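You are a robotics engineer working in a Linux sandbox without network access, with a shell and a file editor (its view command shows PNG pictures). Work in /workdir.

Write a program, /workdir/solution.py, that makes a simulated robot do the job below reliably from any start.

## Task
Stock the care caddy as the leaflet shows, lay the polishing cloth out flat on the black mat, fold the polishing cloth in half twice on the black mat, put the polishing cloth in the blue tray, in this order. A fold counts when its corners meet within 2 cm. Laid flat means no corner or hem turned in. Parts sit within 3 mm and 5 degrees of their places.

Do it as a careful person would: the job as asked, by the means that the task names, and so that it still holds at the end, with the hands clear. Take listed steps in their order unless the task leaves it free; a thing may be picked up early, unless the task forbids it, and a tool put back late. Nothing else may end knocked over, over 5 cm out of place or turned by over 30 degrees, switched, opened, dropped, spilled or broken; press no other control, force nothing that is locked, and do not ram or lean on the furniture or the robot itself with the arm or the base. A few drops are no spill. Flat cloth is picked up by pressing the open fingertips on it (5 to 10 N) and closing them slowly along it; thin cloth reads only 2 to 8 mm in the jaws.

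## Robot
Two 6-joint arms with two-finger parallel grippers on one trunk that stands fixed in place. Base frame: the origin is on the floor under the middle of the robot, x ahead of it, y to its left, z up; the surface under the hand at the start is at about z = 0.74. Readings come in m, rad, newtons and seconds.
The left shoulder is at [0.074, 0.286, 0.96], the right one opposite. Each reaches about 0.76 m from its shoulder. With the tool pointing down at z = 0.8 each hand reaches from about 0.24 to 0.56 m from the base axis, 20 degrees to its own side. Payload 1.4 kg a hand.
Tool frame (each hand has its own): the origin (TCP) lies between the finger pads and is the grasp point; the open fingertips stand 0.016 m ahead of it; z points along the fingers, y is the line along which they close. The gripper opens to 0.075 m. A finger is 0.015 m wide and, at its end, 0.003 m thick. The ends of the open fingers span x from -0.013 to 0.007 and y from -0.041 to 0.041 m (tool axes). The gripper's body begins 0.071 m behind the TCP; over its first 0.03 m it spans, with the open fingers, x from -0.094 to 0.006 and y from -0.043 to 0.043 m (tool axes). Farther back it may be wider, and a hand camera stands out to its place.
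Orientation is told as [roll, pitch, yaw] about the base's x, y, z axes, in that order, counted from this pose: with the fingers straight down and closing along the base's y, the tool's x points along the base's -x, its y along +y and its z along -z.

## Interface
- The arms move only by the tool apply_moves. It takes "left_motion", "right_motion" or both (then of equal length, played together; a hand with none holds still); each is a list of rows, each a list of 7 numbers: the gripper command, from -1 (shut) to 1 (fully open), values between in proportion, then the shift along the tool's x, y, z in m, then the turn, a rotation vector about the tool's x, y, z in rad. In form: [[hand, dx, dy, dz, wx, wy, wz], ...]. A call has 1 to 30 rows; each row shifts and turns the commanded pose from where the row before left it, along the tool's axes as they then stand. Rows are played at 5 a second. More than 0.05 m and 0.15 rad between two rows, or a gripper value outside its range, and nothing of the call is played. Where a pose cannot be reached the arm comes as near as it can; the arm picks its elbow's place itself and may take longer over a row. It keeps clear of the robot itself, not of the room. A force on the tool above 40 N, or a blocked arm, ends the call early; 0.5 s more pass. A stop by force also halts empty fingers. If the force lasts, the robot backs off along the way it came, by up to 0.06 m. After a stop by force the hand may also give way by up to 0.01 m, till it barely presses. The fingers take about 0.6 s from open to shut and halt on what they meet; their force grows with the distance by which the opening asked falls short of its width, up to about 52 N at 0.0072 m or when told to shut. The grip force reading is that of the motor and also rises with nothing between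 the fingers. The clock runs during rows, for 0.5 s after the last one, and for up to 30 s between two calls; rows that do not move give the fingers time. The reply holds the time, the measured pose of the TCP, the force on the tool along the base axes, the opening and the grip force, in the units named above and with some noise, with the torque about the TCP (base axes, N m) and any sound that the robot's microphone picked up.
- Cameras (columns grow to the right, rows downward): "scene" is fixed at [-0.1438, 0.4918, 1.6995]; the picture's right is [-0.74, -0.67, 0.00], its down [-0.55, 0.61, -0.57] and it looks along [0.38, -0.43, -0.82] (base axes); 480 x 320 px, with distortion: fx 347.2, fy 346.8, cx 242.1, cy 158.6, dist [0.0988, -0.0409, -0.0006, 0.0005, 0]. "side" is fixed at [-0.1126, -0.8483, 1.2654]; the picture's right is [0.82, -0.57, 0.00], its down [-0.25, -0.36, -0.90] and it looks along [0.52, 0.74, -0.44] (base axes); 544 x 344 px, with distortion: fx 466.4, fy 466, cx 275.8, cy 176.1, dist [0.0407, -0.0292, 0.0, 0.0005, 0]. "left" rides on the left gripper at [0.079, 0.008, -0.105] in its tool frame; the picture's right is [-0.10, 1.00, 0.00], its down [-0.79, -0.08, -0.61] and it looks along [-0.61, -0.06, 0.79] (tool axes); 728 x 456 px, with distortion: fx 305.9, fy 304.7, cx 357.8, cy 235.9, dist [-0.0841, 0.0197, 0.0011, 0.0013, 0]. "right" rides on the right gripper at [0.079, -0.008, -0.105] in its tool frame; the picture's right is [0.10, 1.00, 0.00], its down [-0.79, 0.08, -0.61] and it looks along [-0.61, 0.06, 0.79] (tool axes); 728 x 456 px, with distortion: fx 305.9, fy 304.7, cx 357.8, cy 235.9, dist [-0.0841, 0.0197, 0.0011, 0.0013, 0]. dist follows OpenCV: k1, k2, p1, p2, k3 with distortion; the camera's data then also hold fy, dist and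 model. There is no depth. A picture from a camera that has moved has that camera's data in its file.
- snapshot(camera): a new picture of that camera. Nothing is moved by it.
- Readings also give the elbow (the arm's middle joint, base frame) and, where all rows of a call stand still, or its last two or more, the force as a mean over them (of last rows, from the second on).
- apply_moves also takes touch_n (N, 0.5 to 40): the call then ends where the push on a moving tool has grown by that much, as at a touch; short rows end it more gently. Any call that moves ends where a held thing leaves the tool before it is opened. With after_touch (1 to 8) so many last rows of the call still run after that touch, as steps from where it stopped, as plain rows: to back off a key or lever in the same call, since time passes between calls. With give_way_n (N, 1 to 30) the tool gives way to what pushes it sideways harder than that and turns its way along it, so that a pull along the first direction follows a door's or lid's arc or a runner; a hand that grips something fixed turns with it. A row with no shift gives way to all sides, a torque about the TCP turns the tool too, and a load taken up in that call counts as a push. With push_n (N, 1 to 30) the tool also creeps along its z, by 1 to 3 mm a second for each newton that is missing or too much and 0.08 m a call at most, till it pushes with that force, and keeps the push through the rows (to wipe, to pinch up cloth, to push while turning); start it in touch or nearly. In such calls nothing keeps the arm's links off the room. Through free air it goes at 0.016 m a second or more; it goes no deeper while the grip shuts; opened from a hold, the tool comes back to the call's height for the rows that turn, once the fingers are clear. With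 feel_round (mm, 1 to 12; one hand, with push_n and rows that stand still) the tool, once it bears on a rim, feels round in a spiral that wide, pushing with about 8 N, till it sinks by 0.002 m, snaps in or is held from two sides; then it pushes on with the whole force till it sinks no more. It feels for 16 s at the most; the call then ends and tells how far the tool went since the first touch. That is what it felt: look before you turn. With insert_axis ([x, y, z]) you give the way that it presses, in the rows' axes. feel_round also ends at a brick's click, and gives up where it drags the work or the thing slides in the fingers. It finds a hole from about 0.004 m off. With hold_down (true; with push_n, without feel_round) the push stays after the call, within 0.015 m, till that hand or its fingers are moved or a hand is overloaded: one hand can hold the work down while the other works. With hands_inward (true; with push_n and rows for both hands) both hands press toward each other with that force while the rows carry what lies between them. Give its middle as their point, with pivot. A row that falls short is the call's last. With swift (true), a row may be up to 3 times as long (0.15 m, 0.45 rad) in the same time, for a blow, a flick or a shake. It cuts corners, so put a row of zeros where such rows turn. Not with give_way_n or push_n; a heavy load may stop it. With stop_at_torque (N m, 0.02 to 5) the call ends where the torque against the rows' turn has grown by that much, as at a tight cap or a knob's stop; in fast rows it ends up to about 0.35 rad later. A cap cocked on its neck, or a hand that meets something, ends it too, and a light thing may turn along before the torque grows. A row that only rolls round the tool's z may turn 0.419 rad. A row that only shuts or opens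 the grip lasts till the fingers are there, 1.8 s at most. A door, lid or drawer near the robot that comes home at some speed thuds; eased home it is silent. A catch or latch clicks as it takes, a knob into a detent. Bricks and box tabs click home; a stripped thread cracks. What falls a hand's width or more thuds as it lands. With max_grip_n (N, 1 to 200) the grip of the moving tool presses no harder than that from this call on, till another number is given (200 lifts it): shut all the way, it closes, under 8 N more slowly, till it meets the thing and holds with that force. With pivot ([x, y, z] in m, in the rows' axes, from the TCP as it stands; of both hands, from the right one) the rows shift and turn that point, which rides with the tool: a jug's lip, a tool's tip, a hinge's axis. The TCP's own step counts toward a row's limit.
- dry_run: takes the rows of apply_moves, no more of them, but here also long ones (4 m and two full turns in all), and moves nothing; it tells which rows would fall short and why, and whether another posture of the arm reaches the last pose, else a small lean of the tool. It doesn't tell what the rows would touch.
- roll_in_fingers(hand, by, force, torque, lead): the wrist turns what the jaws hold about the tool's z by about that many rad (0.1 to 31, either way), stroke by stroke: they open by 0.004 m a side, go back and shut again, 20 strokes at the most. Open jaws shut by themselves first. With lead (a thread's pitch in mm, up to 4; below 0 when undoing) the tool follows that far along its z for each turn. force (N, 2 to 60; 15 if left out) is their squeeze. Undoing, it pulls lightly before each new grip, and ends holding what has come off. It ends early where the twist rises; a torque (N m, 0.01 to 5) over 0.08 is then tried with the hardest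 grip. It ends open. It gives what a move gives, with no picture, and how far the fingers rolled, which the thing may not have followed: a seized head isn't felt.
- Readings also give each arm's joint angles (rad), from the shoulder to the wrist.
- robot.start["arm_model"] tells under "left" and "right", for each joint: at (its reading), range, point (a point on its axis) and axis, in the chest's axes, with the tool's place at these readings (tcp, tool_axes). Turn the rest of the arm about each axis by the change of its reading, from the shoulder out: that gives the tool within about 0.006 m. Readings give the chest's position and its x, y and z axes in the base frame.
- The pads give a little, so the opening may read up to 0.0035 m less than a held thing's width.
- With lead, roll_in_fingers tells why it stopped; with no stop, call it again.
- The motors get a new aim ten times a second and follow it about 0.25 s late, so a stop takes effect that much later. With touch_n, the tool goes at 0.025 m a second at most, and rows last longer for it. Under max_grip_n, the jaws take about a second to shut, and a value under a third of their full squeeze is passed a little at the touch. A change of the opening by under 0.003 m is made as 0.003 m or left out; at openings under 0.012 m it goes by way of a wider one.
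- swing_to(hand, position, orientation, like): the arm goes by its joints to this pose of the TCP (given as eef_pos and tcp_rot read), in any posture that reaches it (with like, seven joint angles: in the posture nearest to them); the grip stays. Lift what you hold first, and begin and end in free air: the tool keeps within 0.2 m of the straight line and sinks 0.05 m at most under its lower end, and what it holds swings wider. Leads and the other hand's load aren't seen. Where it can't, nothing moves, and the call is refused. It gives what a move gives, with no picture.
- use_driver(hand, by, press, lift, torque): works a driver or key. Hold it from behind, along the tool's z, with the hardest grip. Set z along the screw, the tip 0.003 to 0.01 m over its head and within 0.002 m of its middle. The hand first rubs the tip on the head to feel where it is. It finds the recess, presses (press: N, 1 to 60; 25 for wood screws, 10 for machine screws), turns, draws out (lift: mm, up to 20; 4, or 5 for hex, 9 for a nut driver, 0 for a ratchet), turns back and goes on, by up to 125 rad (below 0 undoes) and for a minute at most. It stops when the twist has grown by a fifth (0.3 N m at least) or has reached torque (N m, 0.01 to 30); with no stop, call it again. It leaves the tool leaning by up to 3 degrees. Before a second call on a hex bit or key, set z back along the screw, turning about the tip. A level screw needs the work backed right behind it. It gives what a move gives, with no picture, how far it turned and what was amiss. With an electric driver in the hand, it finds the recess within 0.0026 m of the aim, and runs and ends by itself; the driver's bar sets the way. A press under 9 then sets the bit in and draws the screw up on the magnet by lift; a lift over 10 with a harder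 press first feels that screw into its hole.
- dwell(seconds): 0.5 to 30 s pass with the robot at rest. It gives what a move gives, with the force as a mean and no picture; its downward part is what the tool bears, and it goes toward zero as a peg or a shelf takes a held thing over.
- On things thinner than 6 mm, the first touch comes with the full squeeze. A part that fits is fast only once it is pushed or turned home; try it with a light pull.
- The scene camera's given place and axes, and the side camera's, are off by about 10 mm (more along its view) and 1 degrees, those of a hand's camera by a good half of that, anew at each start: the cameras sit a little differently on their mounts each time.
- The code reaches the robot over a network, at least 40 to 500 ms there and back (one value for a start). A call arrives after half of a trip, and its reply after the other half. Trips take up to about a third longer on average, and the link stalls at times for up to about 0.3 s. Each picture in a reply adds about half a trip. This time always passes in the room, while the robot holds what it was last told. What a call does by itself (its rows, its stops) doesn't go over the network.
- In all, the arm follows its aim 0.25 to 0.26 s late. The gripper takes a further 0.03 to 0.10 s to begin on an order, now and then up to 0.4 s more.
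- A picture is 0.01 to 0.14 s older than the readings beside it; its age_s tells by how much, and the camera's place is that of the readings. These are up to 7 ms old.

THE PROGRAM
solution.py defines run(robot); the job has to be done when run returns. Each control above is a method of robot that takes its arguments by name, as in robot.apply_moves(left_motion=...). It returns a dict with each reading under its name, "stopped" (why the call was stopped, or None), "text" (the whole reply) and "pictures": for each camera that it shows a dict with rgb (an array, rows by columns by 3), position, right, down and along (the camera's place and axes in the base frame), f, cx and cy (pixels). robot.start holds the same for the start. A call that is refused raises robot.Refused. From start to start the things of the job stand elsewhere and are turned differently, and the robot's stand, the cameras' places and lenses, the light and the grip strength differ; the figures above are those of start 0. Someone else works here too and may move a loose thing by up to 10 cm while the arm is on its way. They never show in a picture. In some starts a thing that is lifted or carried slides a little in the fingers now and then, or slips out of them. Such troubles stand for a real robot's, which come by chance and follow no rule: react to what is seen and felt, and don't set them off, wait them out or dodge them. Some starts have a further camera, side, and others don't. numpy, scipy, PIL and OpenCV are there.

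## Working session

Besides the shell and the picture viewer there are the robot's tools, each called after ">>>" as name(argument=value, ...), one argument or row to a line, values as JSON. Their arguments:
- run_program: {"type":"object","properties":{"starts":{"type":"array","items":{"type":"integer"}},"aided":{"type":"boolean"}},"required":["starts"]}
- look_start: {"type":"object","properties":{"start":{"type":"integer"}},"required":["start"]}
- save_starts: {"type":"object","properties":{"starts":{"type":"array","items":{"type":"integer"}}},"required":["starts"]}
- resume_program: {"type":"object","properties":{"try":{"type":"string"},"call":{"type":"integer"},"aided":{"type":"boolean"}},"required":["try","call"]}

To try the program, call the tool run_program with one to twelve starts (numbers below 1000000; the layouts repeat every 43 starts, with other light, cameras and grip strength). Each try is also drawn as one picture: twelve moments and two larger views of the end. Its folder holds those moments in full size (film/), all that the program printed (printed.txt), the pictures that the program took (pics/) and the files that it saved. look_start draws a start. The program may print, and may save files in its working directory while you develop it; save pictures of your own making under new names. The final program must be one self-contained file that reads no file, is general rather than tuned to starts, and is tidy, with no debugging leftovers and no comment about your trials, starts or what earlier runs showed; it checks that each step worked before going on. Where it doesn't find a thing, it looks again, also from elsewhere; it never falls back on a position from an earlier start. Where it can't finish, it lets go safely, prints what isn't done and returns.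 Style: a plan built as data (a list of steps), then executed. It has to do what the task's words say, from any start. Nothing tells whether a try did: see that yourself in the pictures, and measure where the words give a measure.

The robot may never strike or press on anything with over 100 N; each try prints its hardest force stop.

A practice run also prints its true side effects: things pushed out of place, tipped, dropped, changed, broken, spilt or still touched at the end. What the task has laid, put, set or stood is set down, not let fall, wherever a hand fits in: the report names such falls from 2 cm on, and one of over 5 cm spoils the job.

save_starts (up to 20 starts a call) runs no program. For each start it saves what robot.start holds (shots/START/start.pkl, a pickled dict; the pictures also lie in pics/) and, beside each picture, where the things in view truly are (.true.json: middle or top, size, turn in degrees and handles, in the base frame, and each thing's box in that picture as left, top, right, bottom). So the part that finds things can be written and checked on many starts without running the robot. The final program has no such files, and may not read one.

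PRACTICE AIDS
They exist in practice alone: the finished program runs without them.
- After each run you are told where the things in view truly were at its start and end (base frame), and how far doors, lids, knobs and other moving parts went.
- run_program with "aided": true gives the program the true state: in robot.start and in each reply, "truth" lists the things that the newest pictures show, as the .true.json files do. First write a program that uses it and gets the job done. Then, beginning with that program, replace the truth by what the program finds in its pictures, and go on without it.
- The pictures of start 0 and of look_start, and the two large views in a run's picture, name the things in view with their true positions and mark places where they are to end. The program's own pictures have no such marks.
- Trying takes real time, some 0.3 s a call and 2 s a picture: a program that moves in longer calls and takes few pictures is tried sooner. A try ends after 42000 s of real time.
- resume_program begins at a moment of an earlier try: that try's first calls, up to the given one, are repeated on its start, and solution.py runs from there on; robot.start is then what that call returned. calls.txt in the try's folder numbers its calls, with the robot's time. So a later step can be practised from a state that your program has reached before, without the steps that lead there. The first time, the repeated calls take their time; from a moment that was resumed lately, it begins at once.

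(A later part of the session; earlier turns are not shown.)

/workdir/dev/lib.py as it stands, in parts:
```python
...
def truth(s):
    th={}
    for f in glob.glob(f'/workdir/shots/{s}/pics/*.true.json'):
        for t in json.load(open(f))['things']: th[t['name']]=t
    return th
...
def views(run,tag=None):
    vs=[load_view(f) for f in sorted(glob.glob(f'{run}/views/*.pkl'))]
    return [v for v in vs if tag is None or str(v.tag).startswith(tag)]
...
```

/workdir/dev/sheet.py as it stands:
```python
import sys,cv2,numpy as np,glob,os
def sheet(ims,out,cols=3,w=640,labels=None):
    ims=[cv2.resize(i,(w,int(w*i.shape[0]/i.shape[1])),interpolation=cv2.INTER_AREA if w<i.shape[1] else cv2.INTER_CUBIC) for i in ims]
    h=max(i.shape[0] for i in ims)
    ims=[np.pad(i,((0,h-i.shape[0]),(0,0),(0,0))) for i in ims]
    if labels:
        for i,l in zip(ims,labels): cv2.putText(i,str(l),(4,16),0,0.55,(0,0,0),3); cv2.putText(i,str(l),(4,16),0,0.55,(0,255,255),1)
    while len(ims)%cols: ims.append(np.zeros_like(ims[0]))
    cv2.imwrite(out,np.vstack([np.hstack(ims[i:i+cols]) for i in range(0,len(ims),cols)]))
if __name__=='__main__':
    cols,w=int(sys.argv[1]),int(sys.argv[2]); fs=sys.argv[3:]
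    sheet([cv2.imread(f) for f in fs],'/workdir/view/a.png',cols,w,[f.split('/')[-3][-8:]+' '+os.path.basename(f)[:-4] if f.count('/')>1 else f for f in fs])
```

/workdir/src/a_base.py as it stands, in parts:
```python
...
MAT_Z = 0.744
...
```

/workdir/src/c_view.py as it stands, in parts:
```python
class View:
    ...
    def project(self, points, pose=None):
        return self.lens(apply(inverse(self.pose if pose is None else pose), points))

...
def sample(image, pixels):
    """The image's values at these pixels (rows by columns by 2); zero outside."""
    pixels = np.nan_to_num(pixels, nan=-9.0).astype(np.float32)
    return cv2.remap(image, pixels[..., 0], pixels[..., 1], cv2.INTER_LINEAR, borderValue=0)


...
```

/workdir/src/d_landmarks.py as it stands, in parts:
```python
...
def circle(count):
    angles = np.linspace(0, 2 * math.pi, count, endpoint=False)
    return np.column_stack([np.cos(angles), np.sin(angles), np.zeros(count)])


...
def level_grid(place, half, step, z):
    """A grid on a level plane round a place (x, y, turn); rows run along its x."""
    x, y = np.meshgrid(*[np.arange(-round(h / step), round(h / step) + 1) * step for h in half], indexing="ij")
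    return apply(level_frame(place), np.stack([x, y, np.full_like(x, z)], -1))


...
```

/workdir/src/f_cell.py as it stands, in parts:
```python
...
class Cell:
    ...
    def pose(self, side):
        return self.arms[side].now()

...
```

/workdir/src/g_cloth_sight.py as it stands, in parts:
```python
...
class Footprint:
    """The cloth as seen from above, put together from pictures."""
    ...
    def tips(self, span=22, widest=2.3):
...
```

>>> run_program(
  starts=[0,1,2,3,4,5,8,9,10,11],
  aided=true,
)

```text
start 0: the program ran to its end; ended at 181 s after 129 calls; force stops 0; side effects: none; picture: runs/009_start0/film.png
truly, at the start (base frame, m): floor oil bottle middle [0.245, -0.443, 0.79], turned -50.0 degrees; beeswax jar middle [0.261, -0.24, 0.76], turned -5.0 degrees; felt buffer middle [0.305, -0.36, 0.764], turned 150.0 degrees; light stain pot middle [0.306, -0.436, 0.763], turned -168.0 degrees; dark stain pot middle [0.224, -0.334, 0.763], turned -3.0 degrees; polishing cloth middle [0.533, 0.367, 0.763], its own corners [[0.502, 0.348, 0.741], [0.568, 0.28, 0.741], [0.49, 0.31, 0.763], [0.569, 0.472, 0.741]], 20% lying open; black mat top [0.353, 0.03, 0.744], turned -90.0 degrees; tray top [0.276, 0.393, 0.744], turned -92.0 degrees; care caddy middle [0.423, -0.295, 0.753], turned -90.0 degrees; leaflet middle [0.667, -0.212, 0.873], turned -90.0 degrees; blue tray middle [0.276, 0.393, 0.75], turned -92.0 degrees; yellow plug middle [0.33, -0.58, 0.747], turned -90.0 degrees
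truly, at the end (base frame, m): floor oil bottle middle [0.245, -0.443, 0.79], turned -50.0 degrees; beeswax jar middle [0.261, -0.24, 0.76], turned -5.0 degrees; felt buffer middle [0.305, -0.36, 0.764], turned 150.0 degrees; light stain pot middle [0.306, -0.436, 0.763], turned -168.0 degrees; dark stain pot middle [0.224, -0.334, 0.763], turned -3.0 degrees; polishing cloth middle [0.293, 0.011, 0.75], its own corners [[0.245, -0.183, 0.745], [0.383, 0.025, 0.745], [0.226, 0.211, 0.764], [0.368, 0.008, 0.745]], 41% lying open; black mat top [0.353, 0.03, 0.744], turned -90.0 degrees; tray top [0.276, 0.393, 0.744], turned -92.0 degrees; care caddy middle [0.423, -0.295, 0.753], turned -90.0 degrees; blue tray middle [0.276, 0.393, 0.75], turned -92.0 degrees; leaflet middle [0.667, -0.212, 0.873], turned -90.0 degrees

start 1: the program ran to its end; ended at 17 s after 14 calls; force stops 0; side effects: none; picture: runs/009_start1/film.png
truly, at the start (base frame, m): floor oil bottle middle [0.496, -0.47, 0.79], turned -82.0 degrees; beeswax jar middle [0.398, -0.307, 0.76], turned -86.0 degrees; felt buffer middle [0.374, -0.43, 0.764], turned 149.0 degrees; light stain pot middle [0.309, -0.308, 0.763], turned 63.0 degrees; dark stain pot middle [0.312, -0.244, 0.763], turned -3.0 degrees; polishing cloth middle [0.656, 0.312, 0.762], its own corners [[0.618, 0.295, 0.741], [0.689, 0.221, 0.741], [0.615, 0.256, 0.757], [0.686, 0.434, 0.741]], 21% lying open; black mat top [0.453, -0.02, 0.744], turned -90.0 degrees; tray top [0.409, 0.331, 0.744], turned -96.0 degrees; yellow lead middle [0.331, -0.66, 0.743]; yellow plug middle [0.43, -0.63, 0.747], turned -90.0 degrees; blue tray middle [0.409, 0.331, 0.75], turned -96.0 degrees; yellow plug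 middle [0.43, -0.69, 0.747], turned -90.0 degrees; care caddy middle [0.523, -0.345, 0.753], turned -90.0 degrees; gypsum cube middle [0.523, -0.698, 0.775], turned -90.0 degrees; red plug middle [0.43, -0.774, 0.747], turned -90.0 degrees; cement cube middle [0.523, -0.776, 0.775], turned -90.0 degrees
truly, at the end (base frame, m): floor oil bottle middle [0.496, -0.47, 0.79], turned -82.0 degrees; beeswax jar middle [0.398, -0.307, 0.76], turned -86.0 degrees; felt buffer middle [0.374, -0.43, 0.764], turned 149.0 degrees; light stain pot middle [0.309, -0.308, 0.763], turned 63.0 degrees; dark stain pot middle [0.312, -0.244, 0.763], turned -3.0 degrees; polishing cloth middle [0.656, 0.312, 0.762], its own corners [[0.618, 0.295, 0.741], [0.689, 0.221, 0.741], [0.615, 0.256, 0.757], [0.686, 0.434, 0.741]], 21% lying open; black mat top [0.453, -0.02, 0.744], turned -90.0 degrees; tray top [0.409, 0.331, 0.744], turned -96.0 degrees; blue tray middle [0.409, 0.331, 0.75], turned -96.0 degrees; shipping label middle [0.423, 0.605, 0.815], turned -90.0 degrees; label feeder middle [0.449, 0.605, 0.777], turned -90.0 degrees; care caddy middle [0.523, -0.345, 0.753], turned -90.0 degrees

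start 2: the program ran to its end; ended at 231 s after 115 calls; force stops 0; side effects: none; picture: runs/009_start2/film.png
truly, at the start (base frame, m): floor oil bottle middle [0.287, -0.136, 0.79], turned -171.0 degrees; beeswax jar middle [0.266, -0.22, 0.76], turned -117.0 degrees; felt buffer middle [0.222, -0.304, 0.764], turned -170.0 degrees; light stain pot middle [0.348, -0.331, 0.763], turned 10.0 degrees; dark stain pot middle [0.208, -0.112, 0.763], turned 158.0 degrees; polishing cloth middle [0.549, 0.512, 0.766], its own corners [[0.507, 0.484, 0.741], [0.568, 0.4, 0.741], [0.494, 0.47, 0.759], [0.601, 0.571, 0.741]], 20% lying open; black mat top [0.353, 0.13, 0.744], turned -90.0 degrees; tray top [0.284, 0.485, 0.744], turned -99.0 degrees; care caddy middle [0.423, -0.195, 0.753], turned -90.0 degrees; blue tray middle [0.284, 0.485, 0.75], turned -99.0 degrees; leaflet middle [0.664, -0.119, 0.873], turned -91.0 degrees
truly, at the end (base frame, m): floor oil bottle middle [0.287, -0.136, 0.79], turned -171.0 degrees; beeswax jar middle [0.266, -0.22, 0.76], turned -117.0 degrees; felt buffer middle [0.222, -0.304, 0.764], turned -170.0 degrees; light stain pot middle [0.348, -0.331, 0.763], turned 10.0 degrees; dark stain pot middle [0.208, -0.112, 0.763], turned 158.0 degrees; polishing cloth middle [0.436, 0.232, 0.763], its own corners [[0.304, 0.206, 0.757], [0.498, 0.248, 0.745], [0.498, 0.179, 0.745], [0.47, 0.137, 0.745]], 24% lying open; black mat top [0.353, 0.13, 0.744], turned -90.0 degrees; tray top [0.284, 0.485, 0.744], turned -99.0 degrees; care caddy middle [0.423, -0.195, 0.753], turned -90.0 degrees; blue tray middle [0.284, 0.485, 0.75], turned -99.0 degrees; leaflet middle [0.664, -0.119, 0.873], turned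 -91.0 degrees

start 3: the program ran to its end; ended at 198 s after 111 calls; force stops 0; side effects: none; picture: runs/009_start3/film.png
truly, at the start (base frame, m): floor oil bottle middle [0.404, -0.382, 0.79], turned 58.0 degrees; beeswax jar middle [0.401, -0.254, 0.76], turned -99.0 degrees; felt buffer middle [0.393, -0.475, 0.764], turned -170.0 degrees; light stain pot middle [0.322, -0.268, 0.763], turned 163.0 degrees; dark stain pot middle [0.312, -0.328, 0.763], turned -30.0 degrees; polishing cloth middle [0.616, 0.365, 0.762], its own corners [[0.574, 0.357, 0.741], [0.579, 0.265, 0.741], [0.554, 0.365, 0.775], [0.708, 0.442, 0.741]], 21% lying open; black mat top [0.453, 0.03, 0.744], turned -90.0 degrees; tray top [0.393, 0.389, 0.744], turned -86.0 degrees; care caddy middle [0.523, -0.295, 0.753], turned -90.0 degrees; blue tray middle [0.393, 0.389, 0.75], turned -86.0 degrees; yellow plug middle [0.43, -0.58, 0.747], turned -90.0 degrees
truly, at the end (base frame, m): floor oil bottle middle [0.404, -0.382, 0.79], turned 58.0 degrees; beeswax jar middle [0.401, -0.254, 0.76], turned -99.0 degrees; felt buffer middle [0.393, -0.475, 0.764], turned -170.0 degrees; light stain pot middle [0.322, -0.268, 0.763], turned 163.0 degrees; dark stain pot middle [0.312, -0.328, 0.763], turned -30.0 degrees; polishing cloth middle [0.477, 0.123, 0.76], its own corners [[0.49, 0.176, 0.745], [0.354, 0.131, 0.764], [0.567, 0.113, 0.748], [0.49, 0.116, 0.748]], 27% lying open; black mat top [0.453, 0.03, 0.744], turned -90.0 degrees; tray top [0.393, 0.389, 0.744], turned -86.0 degrees; blue tray middle [0.393, 0.389, 0.75], turned -86.0 degrees; care caddy middle [0.523, -0.295, 0.753], turned -90.0 degrees; leaflet middle [0.767, -0.142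, 0.873], turned -103.0 degrees

start 4: the program ran to its end; ended at 170 s after 115 calls; force stops 0; side effects: none; picture: runs/009_start4/film.png
truly, at the start (base frame, m): floor oil bottle middle [0.307, -0.371, 0.79], turned -9.0 degrees; beeswax jar middle [0.217, -0.405, 0.76], turned -30.0 degrees; felt buffer middle [0.242, -0.295, 0.764], turned 134.0 degrees; light stain pot middle [0.311, -0.217, 0.763], turned -86.0 degrees; dark stain pot middle [0.202, -0.18, 0.763], turned -34.0 degrees; polishing cloth middle [0.54, 0.347, 0.757], its own corners [[0.495, 0.348, 0.741], [0.536, 0.25, 0.741], [0.476, 0.334, 0.753], [0.635, 0.452, 0.742]], 24% lying open; black mat top [0.353, 0.03, 0.744], turned -90.0 degrees; tray top [0.282, 0.381, 0.744], turned -91.0 degrees; care caddy middle [0.423, -0.295, 0.753], turned -90.0 degrees; blue tray middle [0.282, 0.381, 0.75], turned -91.0 degrees; leaflet middle [0.706, -0.135, 0.873], turned -89.0 degrees
truly, at the end (base frame, m): floor oil bottle middle [0.307, -0.371, 0.79], turned -9.0 degrees; beeswax jar middle [0.217, -0.405, 0.76], turned -30.0 degrees; felt buffer middle [0.242, -0.295, 0.764], turned 134.0 degrees; light stain pot middle [0.311, -0.217, 0.763], turned -86.0 degrees; dark stain pot middle [0.202, -0.18, 0.763], turned -34.0 degrees; polishing cloth middle [0.342, -0.116, 0.755], its own corners [[0.224, -0.07, 0.775], [0.423, -0.154, 0.752], [0.382, -0.104, 0.746], [0.423, -0.039, 0.745]], 32% lying open; black mat top [0.353, 0.03, 0.744], turned -90.0 degrees; tray top [0.282, 0.381, 0.744], turned -91.0 degrees; care caddy middle [0.423, -0.295, 0.753], turned -90.0 degrees; blue tray middle [0.282, 0.381, 0.75], turned -91.0 degrees; leaflet middle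 [0.706, -0.135, 0.873], turned -89.0 degrees

start 5: the program ran to its end; ended at 48 s after 26 calls; force stops 0; side effects: none; picture: runs/009_start5/film.png
truly, at the start (base frame, m): floor oil bottle middle [0.219, -0.456, 0.79], turned -174.0 degrees; beeswax jar middle [0.288, -0.432, 0.76], turned 9.0 degrees; felt buffer middle [0.3, -0.551, 0.764], turned -9.0 degrees; light stain pot middle [0.24, -0.352, 0.763], turned -49.0 degrees; dark stain pot middle [0.279, -0.297, 0.763], turned -172.0 degrees; polishing cloth middle [0.47, 0.301, 0.76], its own corners [[0.431, 0.285, 0.741], [0.487, 0.192, 0.741], [0.421, 0.252, 0.747], [0.538, 0.385, 0.743]], 22% lying open; black mat top [0.353, -0.07, 0.744], turned -90.0 degrees; tray top [0.283, 0.285, 0.744], turned -92.0 degrees; care caddy middle [0.423, -0.395, 0.753], turned -90.0 degrees; blue tray middle [0.283, 0.285, 0.75], turned -92.0 degrees; leaflet middle [0.679, -0.193, 0.873], turned -100.0 degrees
truly, at the end (base frame, m): floor oil bottle middle [0.219, -0.456, 0.79], turned -174.0 degrees; beeswax jar middle [0.288, -0.432, 0.76], turned 9.0 degrees; felt buffer middle [0.3, -0.551, 0.764], turned -9.0 degrees; light stain pot middle [0.24, -0.352, 0.763], turned -49.0 degrees; dark stain pot middle [0.279, -0.297, 0.763], turned -172.0 degrees; polishing cloth middle [0.36, -0.097, 0.755], its own corners [[0.301, -0.055, 0.75], [0.231, -0.234, 0.745], [0.499, -0.164, 0.745], [0.426, 0.008, 0.745]], 53% lying open; black mat top [0.353, -0.07, 0.744], turned -90.0 degrees; tray top [0.283, 0.285, 0.744], turned -92.0 degrees; care caddy middle [0.423, -0.395, 0.753], turned -90.0 degrees; leaflet middle [0.679, -0.193, 0.873], turned -100.0 degrees; yellow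 plug middle [0.33, -0.68, 0.747], turned -90.0 degrees

start 8: the program ran to its end; ended at 36 s after 26 calls; force stops 0; side effects: ck cloth is still touched; picture: runs/009_start8/film.png
truly, at the start (base frame, m): floor oil bottle middle [0.314, -0.403, 0.79], turned -117.0 degrees; beeswax jar middle [0.422, -0.539, 0.76], turned 117.0 degrees; felt buffer middle [0.393, -0.356, 0.764], turned 5.0 degrees; light stain pot middle [0.314, -0.329, 0.763], turned 89.0 degrees; dark stain pot middle [0.355, -0.461, 0.763], turned -173.0 degrees; polishing cloth middle [0.61, 0.236, 0.764], its own corners [[0.577, 0.231, 0.741], [0.613, 0.154, 0.741], [0.541, 0.197, 0.779], [0.698, 0.308, 0.741]], 18% lying open; black mat top [0.453, -0.07, 0.744], turned -90.0 degrees; tray top [0.41, 0.253, 0.744], turned -87.0 degrees; care caddy middle [0.523, -0.395, 0.753], turned -90.0 degrees; blue tray middle [0.41, 0.253, 0.75], turned -87.0 degrees
truly, at the end (base frame, m): floor oil bottle middle [0.314, -0.403, 0.79], turned -117.0 degrees; beeswax jar middle [0.422, -0.539, 0.76], turned 117.0 degrees; felt buffer middle [0.393, -0.356, 0.764], turned 5.0 degrees; light stain pot middle [0.314, -0.329, 0.763], turned 89.0 degrees; dark stain pot middle [0.355, -0.461, 0.763], turned -173.0 degrees; polishing cloth middle [0.404, 0.097, 0.862], its own corners [[0.366, 0.045, 0.773], [0.382, 0.1, 0.958], [0.388, 0.096, 0.798], [0.475, 0.095, 0.745]], 17% lying open; black mat top [0.453, -0.07, 0.744], turned -90.0 degrees; tray top [0.41, 0.253, 0.744], turned -87.0 degrees; blue tray middle [0.41, 0.253, 0.75], turned -87.0 degrees; care caddy middle [0.523, -0.395, 0.753], turned -90.0 degrees; leaflet middle [0.795, -0.349, 0.873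], turned -89.0 degrees

start 9: the program ran to its end; ended at 213 s after 119 calls; force stops 0; side effects: none; picture: runs/009_start9/film.png
truly, at the start (base frame, m): floor oil bottle middle [0.324, -0.547, 0.79], turned -156.0 degrees; beeswax jar middle [0.315, -0.471, 0.76], turned 107.0 degrees; felt buffer middle [0.333, -0.379, 0.764], turned -130.0 degrees; light stain pot middle [0.252, -0.58, 0.763], turned 94.0 degrees; dark stain pot middle [0.256, -0.387, 0.763], turned 142.0 degrees; polishing cloth middle [0.548, 0.21, 0.762], its own corners [[0.517, 0.223, 0.741], [0.555, 0.114, 0.741], [0.501, 0.158, 0.741], [0.605, 0.262, 0.741]], 19% lying open; black mat top [0.403, -0.12, 0.744], turned -90.0 degrees; tray top [0.329, 0.221, 0.744], turned -88.0 degrees; care caddy middle [0.473, -0.445, 0.753], turned -90.0 degrees; blue tray middle [0.329, 0.221, 0.75], turned -88.0 degrees
truly, at the end (base frame, m): floor oil bottle middle [0.324, -0.547, 0.79], turned -156.0 degrees; beeswax jar middle [0.315, -0.471, 0.76], turned 107.0 degrees; felt buffer middle [0.333, -0.379, 0.764], turned -130.0 degrees; light stain pot middle [0.252, -0.58, 0.763], turned 94.0 degrees; dark stain pot middle [0.256, -0.387, 0.763], turned 142.0 degrees; polishing cloth middle [0.358, -0.175, 0.75], its own corners [[0.348, 0.002, 0.749], [0.349, -0.24, 0.748], [0.49, -0.315, 0.746], [0.341, -0.232, 0.747]], 37% lying open; black mat top [0.403, -0.12, 0.744], turned -90.0 degrees; tray top [0.329, 0.224, 0.744], turned -88.0 degrees; care caddy middle [0.473, -0.445, 0.753], turned -90.0 degrees; blue tray middle [0.329, 0.224, 0.75], turned -88.0 degrees; leaflet middle [0.747, -0.366, 0.873], turned -97.0 degrees

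start 10: the program ran to its end; ended at 192 s after 125 calls; force stops 1, the hardest at 40 N; side effects: none; picture: runs/009_start10/film.png
truly, at the start (base frame, m): floor oil bottle middle [0.415, -0.574, 0.79], turned 154.0 degrees; beeswax jar middle [0.33, -0.544, 0.76], turned 46.0 degrees; felt buffer middle [0.315, -0.364, 0.764], turned -82.0 degrees; light stain pot middle [0.391, -0.47, 0.763], turned 41.0 degrees; dark stain pot middle [0.294, -0.432, 0.763], turned -51.0 degrees; polishing cloth middle [0.607, 0.242, 0.761], its own corners [[0.564, 0.253, 0.741], [0.574, 0.16, 0.741], [0.548, 0.187, 0.785], [0.707, 0.316, 0.741]], 24% lying open; black mat top [0.453, -0.12, 0.744], turned -90.0 degrees; tray top [0.402, 0.21, 0.744], turned -79.0 degrees; blue tray middle [0.402, 0.21, 0.75], turned -79.0 degrees; yellow lead middle [0.331, -0.76, 0.743]; yellow plug middle [0.43, -0.73, 0.747], turned -90.0 degrees; care caddy middle [0.523, -0.445, 0.753], turned -90.0 degrees; yellow plug middle [0.43, -0.79, 0.747], turned -90.0 degrees
truly, at the end (base frame, m): floor oil bottle middle [0.415, -0.574, 0.79], turned 154.0 degrees; beeswax jar middle [0.33, -0.544, 0.76], turned 46.0 degrees; felt buffer middle [0.315, -0.364, 0.764], turned -82.0 degrees; light stain pot middle [0.391, -0.47, 0.763], turned 41.0 degrees; dark stain pot middle [0.294, -0.432, 0.763], turned -51.0 degrees; polishing cloth middle [0.438, -0.148, 0.75], its own corners [[0.288, -0.225, 0.749], [0.338, -0.025, 0.771], [0.597, -0.04, 0.751], [0.48, -0.277, 0.745]], 79% lying open; black mat top [0.453, -0.12, 0.744], turned -90.0 degrees; tray top [0.401, 0.209, 0.744], turned -79.0 degrees; blue tray middle [0.401, 0.209, 0.75], turned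 -79.0 degrees; care caddy middle [0.523, -0.445, 0.753], turned -90.0 degrees; leaflet middle [0.82, -0.391, 0.873], turned -94.0 degrees

start 11: the program ran to its end; ended at 60 s after 43 calls; force stops 0; side effects: none; picture: runs/009_start11/film.png
truly, at the start (base frame, m): floor oil bottle middle [0.339, -0.159, 0.79], turned -101.0 degrees; beeswax jar middle [0.271, -0.266, 0.76], turned -94.0 degrees; felt buffer middle [0.279, -0.347, 0.764], turned -168.0 degrees; light stain pot middle [0.261, -0.174, 0.763], turned -137.0 degrees; dark stain pot middle [0.373, -0.358, 0.763], turned 6.0 degrees; polishing cloth middle [0.552, 0.415, 0.759], its own corners [[0.512, 0.406, 0.741], [0.52, 0.305, 0.741], [0.493, 0.383, 0.762], [0.637, 0.516, 0.742]], 24% lying open; black mat top [0.403, 0.08, 0.744], turned -90.0 degrees; tray top [0.357, 0.417, 0.744], turned -90.0 degrees; yellow lead middle [0.281, -0.56, 0.743]; yellow plug middle [0.38, -0.53, 0.747], turned -90.0 degrees; yellow plug middle [0.38, -0.59, 0.747], turned -90.0 degrees; gypsum cube middle [0.473, -0.598, 0.775], turned -90.0 degrees; red plug middle [0.38, -0.674, 0.747], turned -90.0 degrees; cement cube middle [0.473, -0.676, 0.775], turned -90.0 degrees; care caddy middle [0.473, -0.245, 0.753], turned -90.0 degrees; blue tray middle [0.357, 0.417, 0.75], turned -90.0 degrees
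truly, at the end (base frame, m): floor oil bottle middle [0.339, -0.159, 0.79], turned -101.0 degrees; beeswax jar middle [0.271, -0.266, 0.76], turned -94.0 degrees; felt buffer middle [0.279, -0.347, 0.764], turned -168.0 degrees; light stain pot middle [0.261, -0.174, 0.763], turned -137.0 degrees; dark stain pot middle [0.373, -0.358, 0.763], turned 6.0 degrees; polishing cloth middle [0.549, 0.411, 0.755], its own corners [[0.512, 0.422, 0.741], [0.51, 0.301, 0.741], [0.49, 0.378, 0.757], [0.629, 0.523, 0.743]], 25% lying open; black mat top [0.403, 0.08, 0.744], turned -90.0 degrees; tray top [0.357, 0.417, 0.744], turned -90.0 degrees; blue tray middle [0.357, 0.417, 0.75], turned -90.0 degrees; care caddy middle [0.473, -0.245, 0.753], turned -90.0 degrees; leaflet middle [0.72, -0.176, 0.873], turned -100.0 degrees
```

```bash
cd /workdir; grep probe runs/009_start0/log.txt | cut -c1-420; for s in 1 5 8 11; do echo == $s; tail -7 runs/009_start$s/log.txt | cut -c1-260; done; for s in 0 2 3 4 9 10; do echo == $s; grep -E "OVER|lifted|taut|pair" runs/009_start$s/log.txt | sed -E 's/\[\[.*\]\]//' | cut -c1-130; done
```

```text
[13 t12.2 r26] probe 0 0 left hand would fall short: row 17 (row 17: the arm would meet the robot's body; short by 0.011 m and 0.0 rad; no clear posture reaches the last pose from here; it does with the tool turned by [0.0, 0.524, 0.0] rad about the base axes)
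[14 t12.2 r26] probe 0 -45 left hand would fall short: row 12, 13, 14, 15, 16, 17 (row 12: the arm would meet the robot's body; short by 0.005 m and 0.0 rad; no clear posture reaches the last pose from here)
[15 t12.2 r26] probe 0 -90 left hand would fall short: row 11, 12, 13, 14, 15, 16, 17 (row 11: the arm would meet the robot's body; short by 0.009 m and 0.0 rad; no clear posture reaches the last pose from here)
[16 t12.2 r27] probe 20 0 left hand would fall short: row 4, 5, 6, 7, 8, 9, 10, 11, 12, 13, 14, 15, 16, 17 (row 4: the arm would meet the robot's body; short by 0.013 m and 0.0 rad; no clear posture reaches the last pose from here)
== 1
    try: experiment(c, 'along' if n % 2 else 'across')
         ~~~~~~~~~~^^^^^^^^^^^^^^^^^^^^^^^^^^^^^^^^^^^
  File "solution.py", line 1033, in experiment
    pinch(c, dict(left=pinch_poses(c, 'left', spot(t, mode), wish(t, mode))[0][1]), dict(left=t), mode)
                       ~~~~~~~~~~~~~~~~~~~~~~~~~~~~~~~~~~~~~~~~~~~~~~~~~~~~^^^
IndexError: list index out of range

== 5
    try: experiment(c, 'along' if n % 2 else 'across')
         ~~~~~~~~~~^^^^^^^^^^^^^^^^^^^^^^^^^^^^^^^^^^^
  File "solution.py", line 1053, in experiment
    if not plan: raise Trouble('no pair')
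                 ^^^^^^^^^^^^^^^^^^^^^^^^
<run_path>.Trouble: no pair

== 8
    try: experiment(c, 'along' if n % 2 else 'across')
         ~~~~~~~~~~^^^^^^^^^^^^^^^^^^^^^^^^^^^^^^^^^^^
  File "solution.py", line 1053, in experiment
    if not plan: raise Trouble('no pair')
                 ^^^^^^^^^^^^^^^^^^^^^^^^
<run_path>.Trouble: no pair

== 11
    try: experiment(c, 'along' if n % 2 else 'across')
         ~~~~~~~~~~^^^^^^^^^^^^^^^^^^^^^^^^^^^^^^^^^^^
  File "solution.py", line 1053, in experiment
    if not plan: raise Trouble('no pair')
                 ^^^^^^^^^^^^^^^^^^^^^^^^
<run_path>.Trouble: no pair

== 0
[23 t31.9 r120] lifted L [0.55  0.295 0.786] 0.003 R [ 0.287 -0.211  0.974] 0.0  0.19
[30 t43.0 r200] OVER 0 area 0.0098 L [ 0.277 -0.058  0.788] 0.0027 R [ 0.287 -0.211  0.973] 0.0  0.21
[30 t43.0 r201]   pair 3 2 3.37 0.85
[36 t52.1 r258] lifted L [ 0.284 -0.032  0.796] 0.0 R [ 0.29  -0.189  0.969] 0.0  0.23
[39 t56.4 r268] taut L [0.447 0.147 1.035] 0.0 R [ 0.445 -0.084  1.038] 0.0  0.22
[47 t65.0 r298] OVER 1 area 0.0174 L [0.346 0.198 0.969] 0.0 R [ 0.346 -0.133  0.975] 0.0  0.23
[47 t65.0 r298]   pair 3 1 2.4 0.09
[53 t79.6 r408] lifted L [0.321 0.102 0.807] 0.0021 R [ 0.24  -0.065  0.806] 0.0036  0.19
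[60 t87.9 r484] taut L [0.442 0.153 1.044] 0.0018 R [ 0.438 -0.096  1.04 ] 0.0036  0.16
[68 t96.7 r544] OVER 2 area 0.0237 L [0.343 0.191 0.972] 0.0 R [ 0.345 -0.137  0.976] 0.0  0.31
[68 t96.7 r544]   pair 3 0 3.43 0.19
[74 t113.1 r620] lifted L [0.279 0.183 0.803] 0.0015 R [0.374 0.018 0.794] 0.0015  0.31
[80 t121.1 r667] taut L [0.441 0.157 1.041] 0.0015 R [ 0.439 -0.096  1.037] 0.0015  0.16
[88 t130.6 r718] OVER 3 area 0.0502 L [0.343 0.193 0.974] 0.0 R [ 0.333 -0.149  0.962] 0.0  0.61
[88 t130.6 r718]   pair 3 0 3.57 0.4
[94 t138.3 r737] lifted L [0.224 0.136 0.849] 0.0 R [ 0.224 -0.112  0.825] 0.0  0.62
[97 t144.2 r745] taut L [0.447 0.15  1.04 ] 0.0 R [ 0.439 -0.1    1.039] 0.0  0.62
[105 t152.8 r767] OVER 4 area 0.0544 L [0.342 0.193 0.975] 0.0 R [ 0.341 -0.136  0.975] 0.0  0.66
[105 t152.8 r767]   pair 2 0 2.65 0.31
[111 t162.2 r811] lifted L [0.3   0.125 0.806] 0.0024 R [ 0.225 -0.11   0.809] 0.0027  0.6
[121 t172.4 r884] taut L [0.441 0.225 1.041] 0.0024 R [ 0.437 -0.165  1.042] 0.0027  0.13
[129 t181.1 r929] OVER 5 area 0.0308 L [0.342 0.198 0.975] 0.0 R [ 0.345 -0.14   0.975] 0.0  0.41
== 2
[19 t34.4 r88] lifted L [0.552 0.431 0.786] 0.0017 R [ 0.29  -0.109  0.973] 0.0  0.18
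[26 t48.7 r156] OVER 0 area 0.0331 L [0.347 0.29  0.974] 0.0 R [ 0.351 -0.031  0.977] 0.0  0.42
[26 t48.7 r156]   pair 3 1 2.64 0.11
[32 t68.6 r241] lifted L [0.416 0.325 0.797] 0.0 R [0.272 0.046 0.802] 0.0019  0.41
[35 t75.8 r292] taut L [0.448 0.284 1.034] 0.0 R [ 0.451 -0.02   1.029] 0.0019  0.16
[43 t86.8 r357] OVER 1 area 0.0286 L [0.349 0.293 0.973] 0.0 R [ 0.348 -0.03   0.975] 0.0  0.34
[43 t86.8 r357]   pair 3 1 2.61 0.46
[49 t101.2 r409] lifted L [0.469 0.051 0.795] 0.0005 R [ 0.231 -0.011  0.804] 0.0023  0.3
[55 t112.1 r482] taut L [0.447 0.289 1.038] 0.0004 R [ 0.447 -0.027  1.038] 0.0023  0.18
[63 t127.3 r563] OVER 2 area 0.0385 L [0.347 0.295 0.973] 0.0 R [ 0.35  -0.032  0.977] 0.0  0.47
[63 t127.3 r564]   pair 3 0 3.58 0.4
[69 t141.1 r611] lifted L [0.239 0.28  0.807] 0.0025 R [0.395 0.112 0.787] 0.0022  0.39
[73 t148.0 r655] taut L [0.446 0.247 1.038] 0.0024 R [0.45  0.015 1.039] 0.0022  0.17
[81 t163.3 r734] OVER 3 area 0.0264 L [0.346 0.299 0.974] 0.0 R [ 0.351 -0.033  0.97 ] 0.0  0.33
[81 t163.3 r734]   pair 3 1 2.61 0.29
[87 t178.9 r772] lifted L [0.224 0.249 0.813] 0.0 R [0.391 0.065 0.795] 0.0014  0.32
[90 t185.7 r802] taut L [0.448 0.257 1.041] 0.0 R [0.449 0.005 1.028] 0.0004  0.18
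[98 t196.4 r852] OVER 4 area 0.0265 L [0.346 0.294 0.976] 0.0 R [ 0.347 -0.03   0.971] 0.0  0.32
[98 t196.4 r853]   pair None 0 1.37 0.8
[104 t213.0 r898] lifted L [ 0.462 -0.022  0.77 ] 0.0012 R [ 0.234 -0.031  0.775] 0.0  0.32
[107 t217.6 r919] taut L [0.41  0.136 0.863] 0.0012 R [ 0.289 -0.01   0.858] 0.0  0.2
[115 t229.6 r965] OVER 5 area 0.0195 L [0.347 0.293 0.973] 0.0 R [ 0.348 -0.031  0.975] 0.0  0.24
== 3
[19 t37.0 r130] lifted L [0.599 0.288 0.793] 0.0077 R [ 0.288 -0.215  0.972] 0.0  0.22
[26 t48.6 r190] OVER 0 area 0.0201 L [ 0.377 -0.082  0.805] 0.0 R [ 0.288 -0.215  0.972] 0.0  0.4
[26 t48.6 r191]   pair None None 0.58 0.28
[32 t63.1 r259] lifted L [0.547 0.126 0.793] 0.0 R [ 0.412 -0.118  0.799] 0.0022  0.41
[35 t70.7 r304] taut L [0.502 0.162 1.038] 0.0 R [ 0.502 -0.111  1.037] 0.0022  0.16
[43 t81.0 r366] OVER 1 area 0.0233 L [0.401 0.186 0.966] 0.0 R [ 0.401 -0.137  0.972] 0.0  0.3
[43 t81.0 r366]   pair 2 None 1.48 1.53
[49 t95.8 r438] lifted L [ 0.526 -0.078  0.792] 0.0019 R [ 0.532 -0.178  0.783] 0.0026  0.26
[52 t100.8 r476] taut L [0.495 0.017 0.882] 0.0019 R [ 0.511 -0.09   0.886] 0.0026  0.3
[60 t109.4 r520] OVER 2 area 0.0258 L [0.403 0.187 0.977] 0.0 R [ 0.394 -0.14   0.962] 0.0  0.33
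[60 t109.4 r520]   pair 1 0 3.6 0.19
[66 t128.2 r592] lifted L [0.459 0.02  0.792] 0.0022 R [ 0.528 -0.169  0.792] 0.0  0.36
[69 t135.1 r632] taut L [0.5   0.13  1.045] 0.0022 R [ 0.498 -0.075  1.047] 0.0  0.14
[77 t144.2 r672] OVER 3 area 0.0215 L [0.399 0.185 0.97 ] 0.0 R [ 0.398 -0.138  0.974] 0.0  0.27
[77 t144.2 r672]   pair 1 None 1.54 0.82
[83 t156.8 r686] lifted L [0.38  0.138 0.847] 0.0 R [0.543 0.064 0.866] 0.0  0.27
[86 t162.0 r693] taut L [0.5   0.119 1.039] 0.0 R [ 0.501 -0.068  1.036] 0.0  0.27
[94 t170.9 r708] OVER 4 area 0.0215 L [0.399 0.186 0.972] 0.0 R [ 0.4   -0.135  0.972] 0.0  0.27
[94 t170.9 r708]   pair None 1 1.53 0.82
[100 t183.2 r724] lifted L [0.38  0.134 0.854] 0.0 R [0.545 0.066 0.868] 0.0  0.27
[103 t186.7 r729] taut L [0.395 0.141 0.874] 0.0 R [0.537 0.03  0.905] 0.0  0.27
[111 t196.6 r748] OVER 5 area 0.0215 L [0.399 0.186 0.972] 0.0 R [ 0.399 -0.137  0.974] 0.0  0.27
== 4
[19 t26.7 r69] lifted L [0.539 0.278 0.787] 0.0026 R [ 0.289 -0.208  0.973] 0.0  0.24
[26 t37.5 r133] OVER 0 area 0.0103 L [ 0.304 -0.037  0.813] 0.0 R [ 0.287 -0.208  0.973] 0.0  0.32
[26 t37.5 r133]   pair None 1 1.59 0.25
[32 t45.6 r147] lifted L [0.326 0.054 0.838] 0.0 R [ 0.287 -0.155  0.928] 0.0  0.32
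[35 t50.4 r153] taut L [0.463 0.145 1.035] 0.0 R [ 0.461 -0.083  1.035] 0.0  0.32
[43 t59.1 r169] OVER 1 area 0.0221 L [0.36  0.193 0.973] 0.0 R [ 0.359 -0.131  0.977] 0.0  0.32
[43 t59.1 r169]   pair None 1 1.58 0.26
[49 t71.1 r226] lifted L [0.413 0.151 0.8  ] 0.0026 R [ 0.298 -0.062  0.809] 0.0023  0.28
[56 t80.7 r303] taut L [0.456 0.188 1.04 ] 0.0023 R [ 0.457 -0.124  1.04 ] 0.0023  0.11
[64 t94.0 r389] OVER 2 area 0.0458 L [0.359 0.201 0.975] 0.0 R [ 0.361 -0.137  0.976] 0.0  0.55
[64 t94.0 r389]   pair 3 0 3.54 0.22
[70 t105.5 r432] lifted L [0.267 0.203 0.806] 0.0 R [0.402 0.024 0.794] 0.0023  0.51
[73 t112.2 r469] taut L [0.462 0.148 1.037] 0.0 R [ 0.464 -0.082  1.03 ] 0.0023  0.11
[81 t121.2 r522] OVER 3 area 0.0266 L [0.36  0.194 0.975] 0.0 R [ 0.36  -0.133  0.972] 0.0  0.32
[81 t121.2 r522]   pair None 3 1.47 0.76
[87 t131.6 r539] lifted L [ 0.404 -0.036  0.832] 0.0 R [ 0.228 -0.087  0.855] 0.0  0.32
[90 t137.8 r549] taut L [0.461 0.128 1.035] 0.0 R [ 0.46  -0.063  1.035] 0.0  0.32
[98 t146.3 r564] OVER 4 area 0.0266 L [0.358 0.193 0.971] 0.0 R [ 0.358 -0.13   0.975] 0.0  0.32
[98 t146.3 r564]   pair None 3 1.47 0.58
[104 t155.5 r578] lifted L [ 0.404 -0.024  0.832] 0.0 R [ 0.236 -0.092  0.86 ] 0.0  0.32
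[107 t159.2 r583] taut L [0.396 0.043 0.873] 0.0 R [ 0.274 -0.093  0.879] 0.0  0.32
[115 t169.4 r600] OVER 5 area 0.0266 L [0.359 0.193 0.973] 0.0 R [ 0.36  -0.132  0.973] 0.0  0.32
== 9
[19 t31.2 r97] lifted L [0.58  0.264 0.788] 0.0027 R [ 0.289 -0.358  0.973] 0.0  0.19
[26 t47.1 r177] OVER 0 area 0.0411 L [0.403 0.043 0.963] 0.0 R [ 0.399 -0.281  0.975] 0.0  0.51
[26 t47.1 r177]   pair 0 3 3.5 0.76
[32 t63.2 r257] lifted L [ 0.532 -0.122  0.763] 0.0 R [ 0.355 -0.263  0.805] 0.003  0.54
[35 t69.7 r314] taut L [ 0.502 -0.007  1.035] 0.0 R [ 0.502 -0.235  1.035] 0.003  0.14
[43 t79.9 r389] OVER 1 area 0.0314 L [0.403 0.042 0.972] 0.0 R [ 0.398 -0.282  0.974] 0.0  0.39
[43 t79.9 r389]   pair 0 2 2.43 0.73
[49 t95.4 r473] lifted L [ 0.496 -0.199  0.782] 0.0 R [ 0.465 -0.312  0.796] 0.0019  0.4
[52 t100.9 r508] taut L [ 0.503 -0.026  1.051] 0.0 R [ 0.495 -0.204  1.039] 0.0019  0.19
[60 t108.6 r550] OVER 2 area 0.0263 L [0.404 0.043 0.97 ] 0.0 R [ 0.402 -0.279  0.98 ] 0.0  0.33
[60 t108.6 r550]   pair 2 0 2.38 2.41
[66 t128.1 r623] lifted L [ 0.499 -0.122  0.767] 0.0022 R [ 0.394 -0.169  0.802] 0.0027  0.3
[69 t131.7 r647] taut L [ 0.488 -0.095  0.794] 0.0022 R [ 0.398 -0.182  0.818] 0.0027  0.3
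[77 t142.7 r712] OVER 3 area 0.0282 L [0.411 0.027 0.973] 0.0 R [ 0.388 -0.282  0.971] 0.0  0.35
[77 t142.7 r712]   pair 0 2 2.58 0.41
[83 t157.7 r769] lifted L [0.46  0.004 0.789] 0.0019 R [ 0.553 -0.255  0.789] 0.0014  0.36
[94 t172.8 r846] taut L [0.499 0.095 1.045] 0.0019 R [ 0.502 -0.332  1.04 ] 0.0008  0.15
[102 t183.5 r900] OVER 4 area 0.0347 L [0.402 0.045 0.973] 0.0 R [ 0.398 -0.279  0.968] 0.0  0.43
[102 t183.5 r900]   pair 0 1 3.49 0.24
[108 t196.7 r952] lifted L [ 0.255 -0.002  0.801] 0.0016 R [ 0.407 -0.146  0.802] 0.0035  0.41
[111 t199.9 r972] taut L [0.278 0.001 0.826] 0.0016 R [ 0.406 -0.17   0.824] 0.0035  0.37
[119 t211.8 r1045] OVER 5 area 0.0299 L [0.399 0.039 0.977] 0.0 R [ 0.394 -0.283  0.975] 0.0  0.37
== 10
[19 t28.2 r90] lifted L [0.565 0.169 0.782] 0.004 R [ 0.289 -0.364  0.973] 0.0  0.24
[26 t43.7 r193] OVER 0 area 0.0264 L [0.402 0.035 0.962] 0.0 R [ 0.399 -0.287  0.975] 0.0  0.35
[26 t43.7 r193]   pair 3 0 3.51 None
[26 t43.7 r193]   pair 0 None 1.59 None
[26 t43.7 r193]   pair 3 None 1.43 1.18
[32 t54.8 r254] lifted L [ 0.409 -0.207  0.811] 0.04 R [ 0.356 -0.298  0.816] 0.0399  0.34
[46 t69.3 r281] taut L [0.5   0.104 1.041] 0.04 R [ 0.499 -0.349  1.043] 0.0399  0.34
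[54 t77.9 r300] OVER 1 area 0.0254 L [0.404 0.037 0.981] 0.0 R [ 0.401 -0.286  0.976] 0.0  0.34
[54 t77.9 r300]   pair 3 0 3.51 None
[54 t77.9 r300]   pair 0 None 1.61 None
[54 t77.9 r301]   pair 3 None 1.51 1.45
[60 t95.1 r433] lifted L [ 0.403 -0.207  0.786] 0.0025 R [ 0.361 -0.295  0.806] 0.0054  0.29
[63 t100.6 r483] taut L [ 0.499 -0.049  1.033] 0.0025 R [ 0.5   -0.202  1.043] 0.0036  0.13
[71 t107.9 r527] OVER 2 area 0.0176 L [0.401 0.039 0.971] 0.0 R [ 0.4   -0.285  0.97 ] 0.0  0.23
[71 t107.9 r527]   pair 2 3 3.49 0.67
[77 t119.0 r594] lifted L [ 0.407 -0.057  0.792] 0.0025 R [ 0.4   -0.187  0.798] 0.0025  0.22
[83 t127.1 r649] taut L [ 0.5   -0.007  1.04 ] 0.0025 R [ 0.498 -0.24   1.036] 0.0025  0.16
[91 t135.6 r702] OVER 3 area 0.0320 L [0.403 0.04  0.97 ] 0.0 R [ 0.398 -0.289  0.975] 0.0  0.39
[91 t135.6 r703]   pair 3 0 3.49 0.44
[97 t147.2 r739] lifted L [ 0.528 -0.01   0.785] 0.0018 R [0.303 0.002 0.802] 0.0013  0.39
[100 t154.0 r773] taut L [ 0.501 -0.021  1.039] 0.0018 R [ 0.499 -0.225  1.037] 0.0013  0.1
[108 t162.4 r824] OVER 4 area 0.0460 L [0.406 0.043 0.966] 0.0 R [ 0.401 -0.292  0.973] 0.0  0.57
[108 t162.4 r824]   pair 0 1 3.38 1.16
[114 t177.1 r887] lifted L [ 0.508 -0.048  0.777] 0.0016 R [ 0.301 -0.031  0.799] 0.0025  0.53
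[117 t182.8 r919] taut L [ 0.498 -0.033  1.04 ] 0.0015 R [ 0.498 -0.22   1.036] 0.0025  0.14
[125 t191.6 r963] OVER 5 area 0.0656 L [0.402 0.042 0.964] 0.0 R [ 0.396 -0.287  0.972] 0.0  0.79
```

```bash
cd /workdir && cat >> dev/lib.py <<'E'
def ortho(vs,centre,half=0.27,z=MAT_Z+0.003,step=0.001):
    g=level_grid([*centre[:2],0],(half,half),step,z); acc=np.zeros(g.shape,np.float32); best=np.full(g.shape[:2],-9.0)
    for v in vs:
        px=v.project(g); ok=sample((~v.hidden).astype(np.float32),px)>.99
        d=g-v.pose[:3,3]; sc=np.where(ok,-np.linalg.norm(d[...,:2],axis=2),-9); up=sc>best
        acc[up]=sample(v.rgb,px)[up]; best=np.maximum(best,sc)
    return acc[...,::-1].astype(np.uint8).copy(),g
def drawtop(vs,centre,half=0.27,z=MAT_Z+0.003,tips=True):
    im,g=ortho(vs,centre,half,z); P=lambda p:(int(round((p[1]-g[0,0,1])/.001)),int(round((p[0]-g[0,0,0])/.001)))
    f=Footprint(vs,centre,half,z)
    if tips:
        for t in f.tips(): cv2.line(im,P(t.point),P(t.point-0.015*t.inward),(0,0,255),2)
    for i,p in enumerate(vs[0].truth['polishing cloth']['own_corners']): cv2.circle(im,P(p),6,[(0,0,255),(255,0,0),(255,0,255),(255,255,0)][i],2)
    return im[::-1,::-1].copy()
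E
cat > /tmp/a.py <<'E'
from lib import *
ims=[];lab=[]
for s in (0,2,3,4,9,10):
    vs=views(f'runs/009_start{s}','over'); n=0
    for a,b in list(zip(vs[::2],vs[1::2])):
        ims.append(drawtop([a,b],a.mat,0.24)); lab.append(f"{s} {a.name[:3]} {a.truth['polishing cloth']['lies_open']}"); n+=1
    ims+= [ims[0]*0]*(6-n); lab+=['']*(6-n)
sheet(ims,'view/a.png',6,320,lab)
E
./py /tmp/a.py
```

```text
(no output)
```

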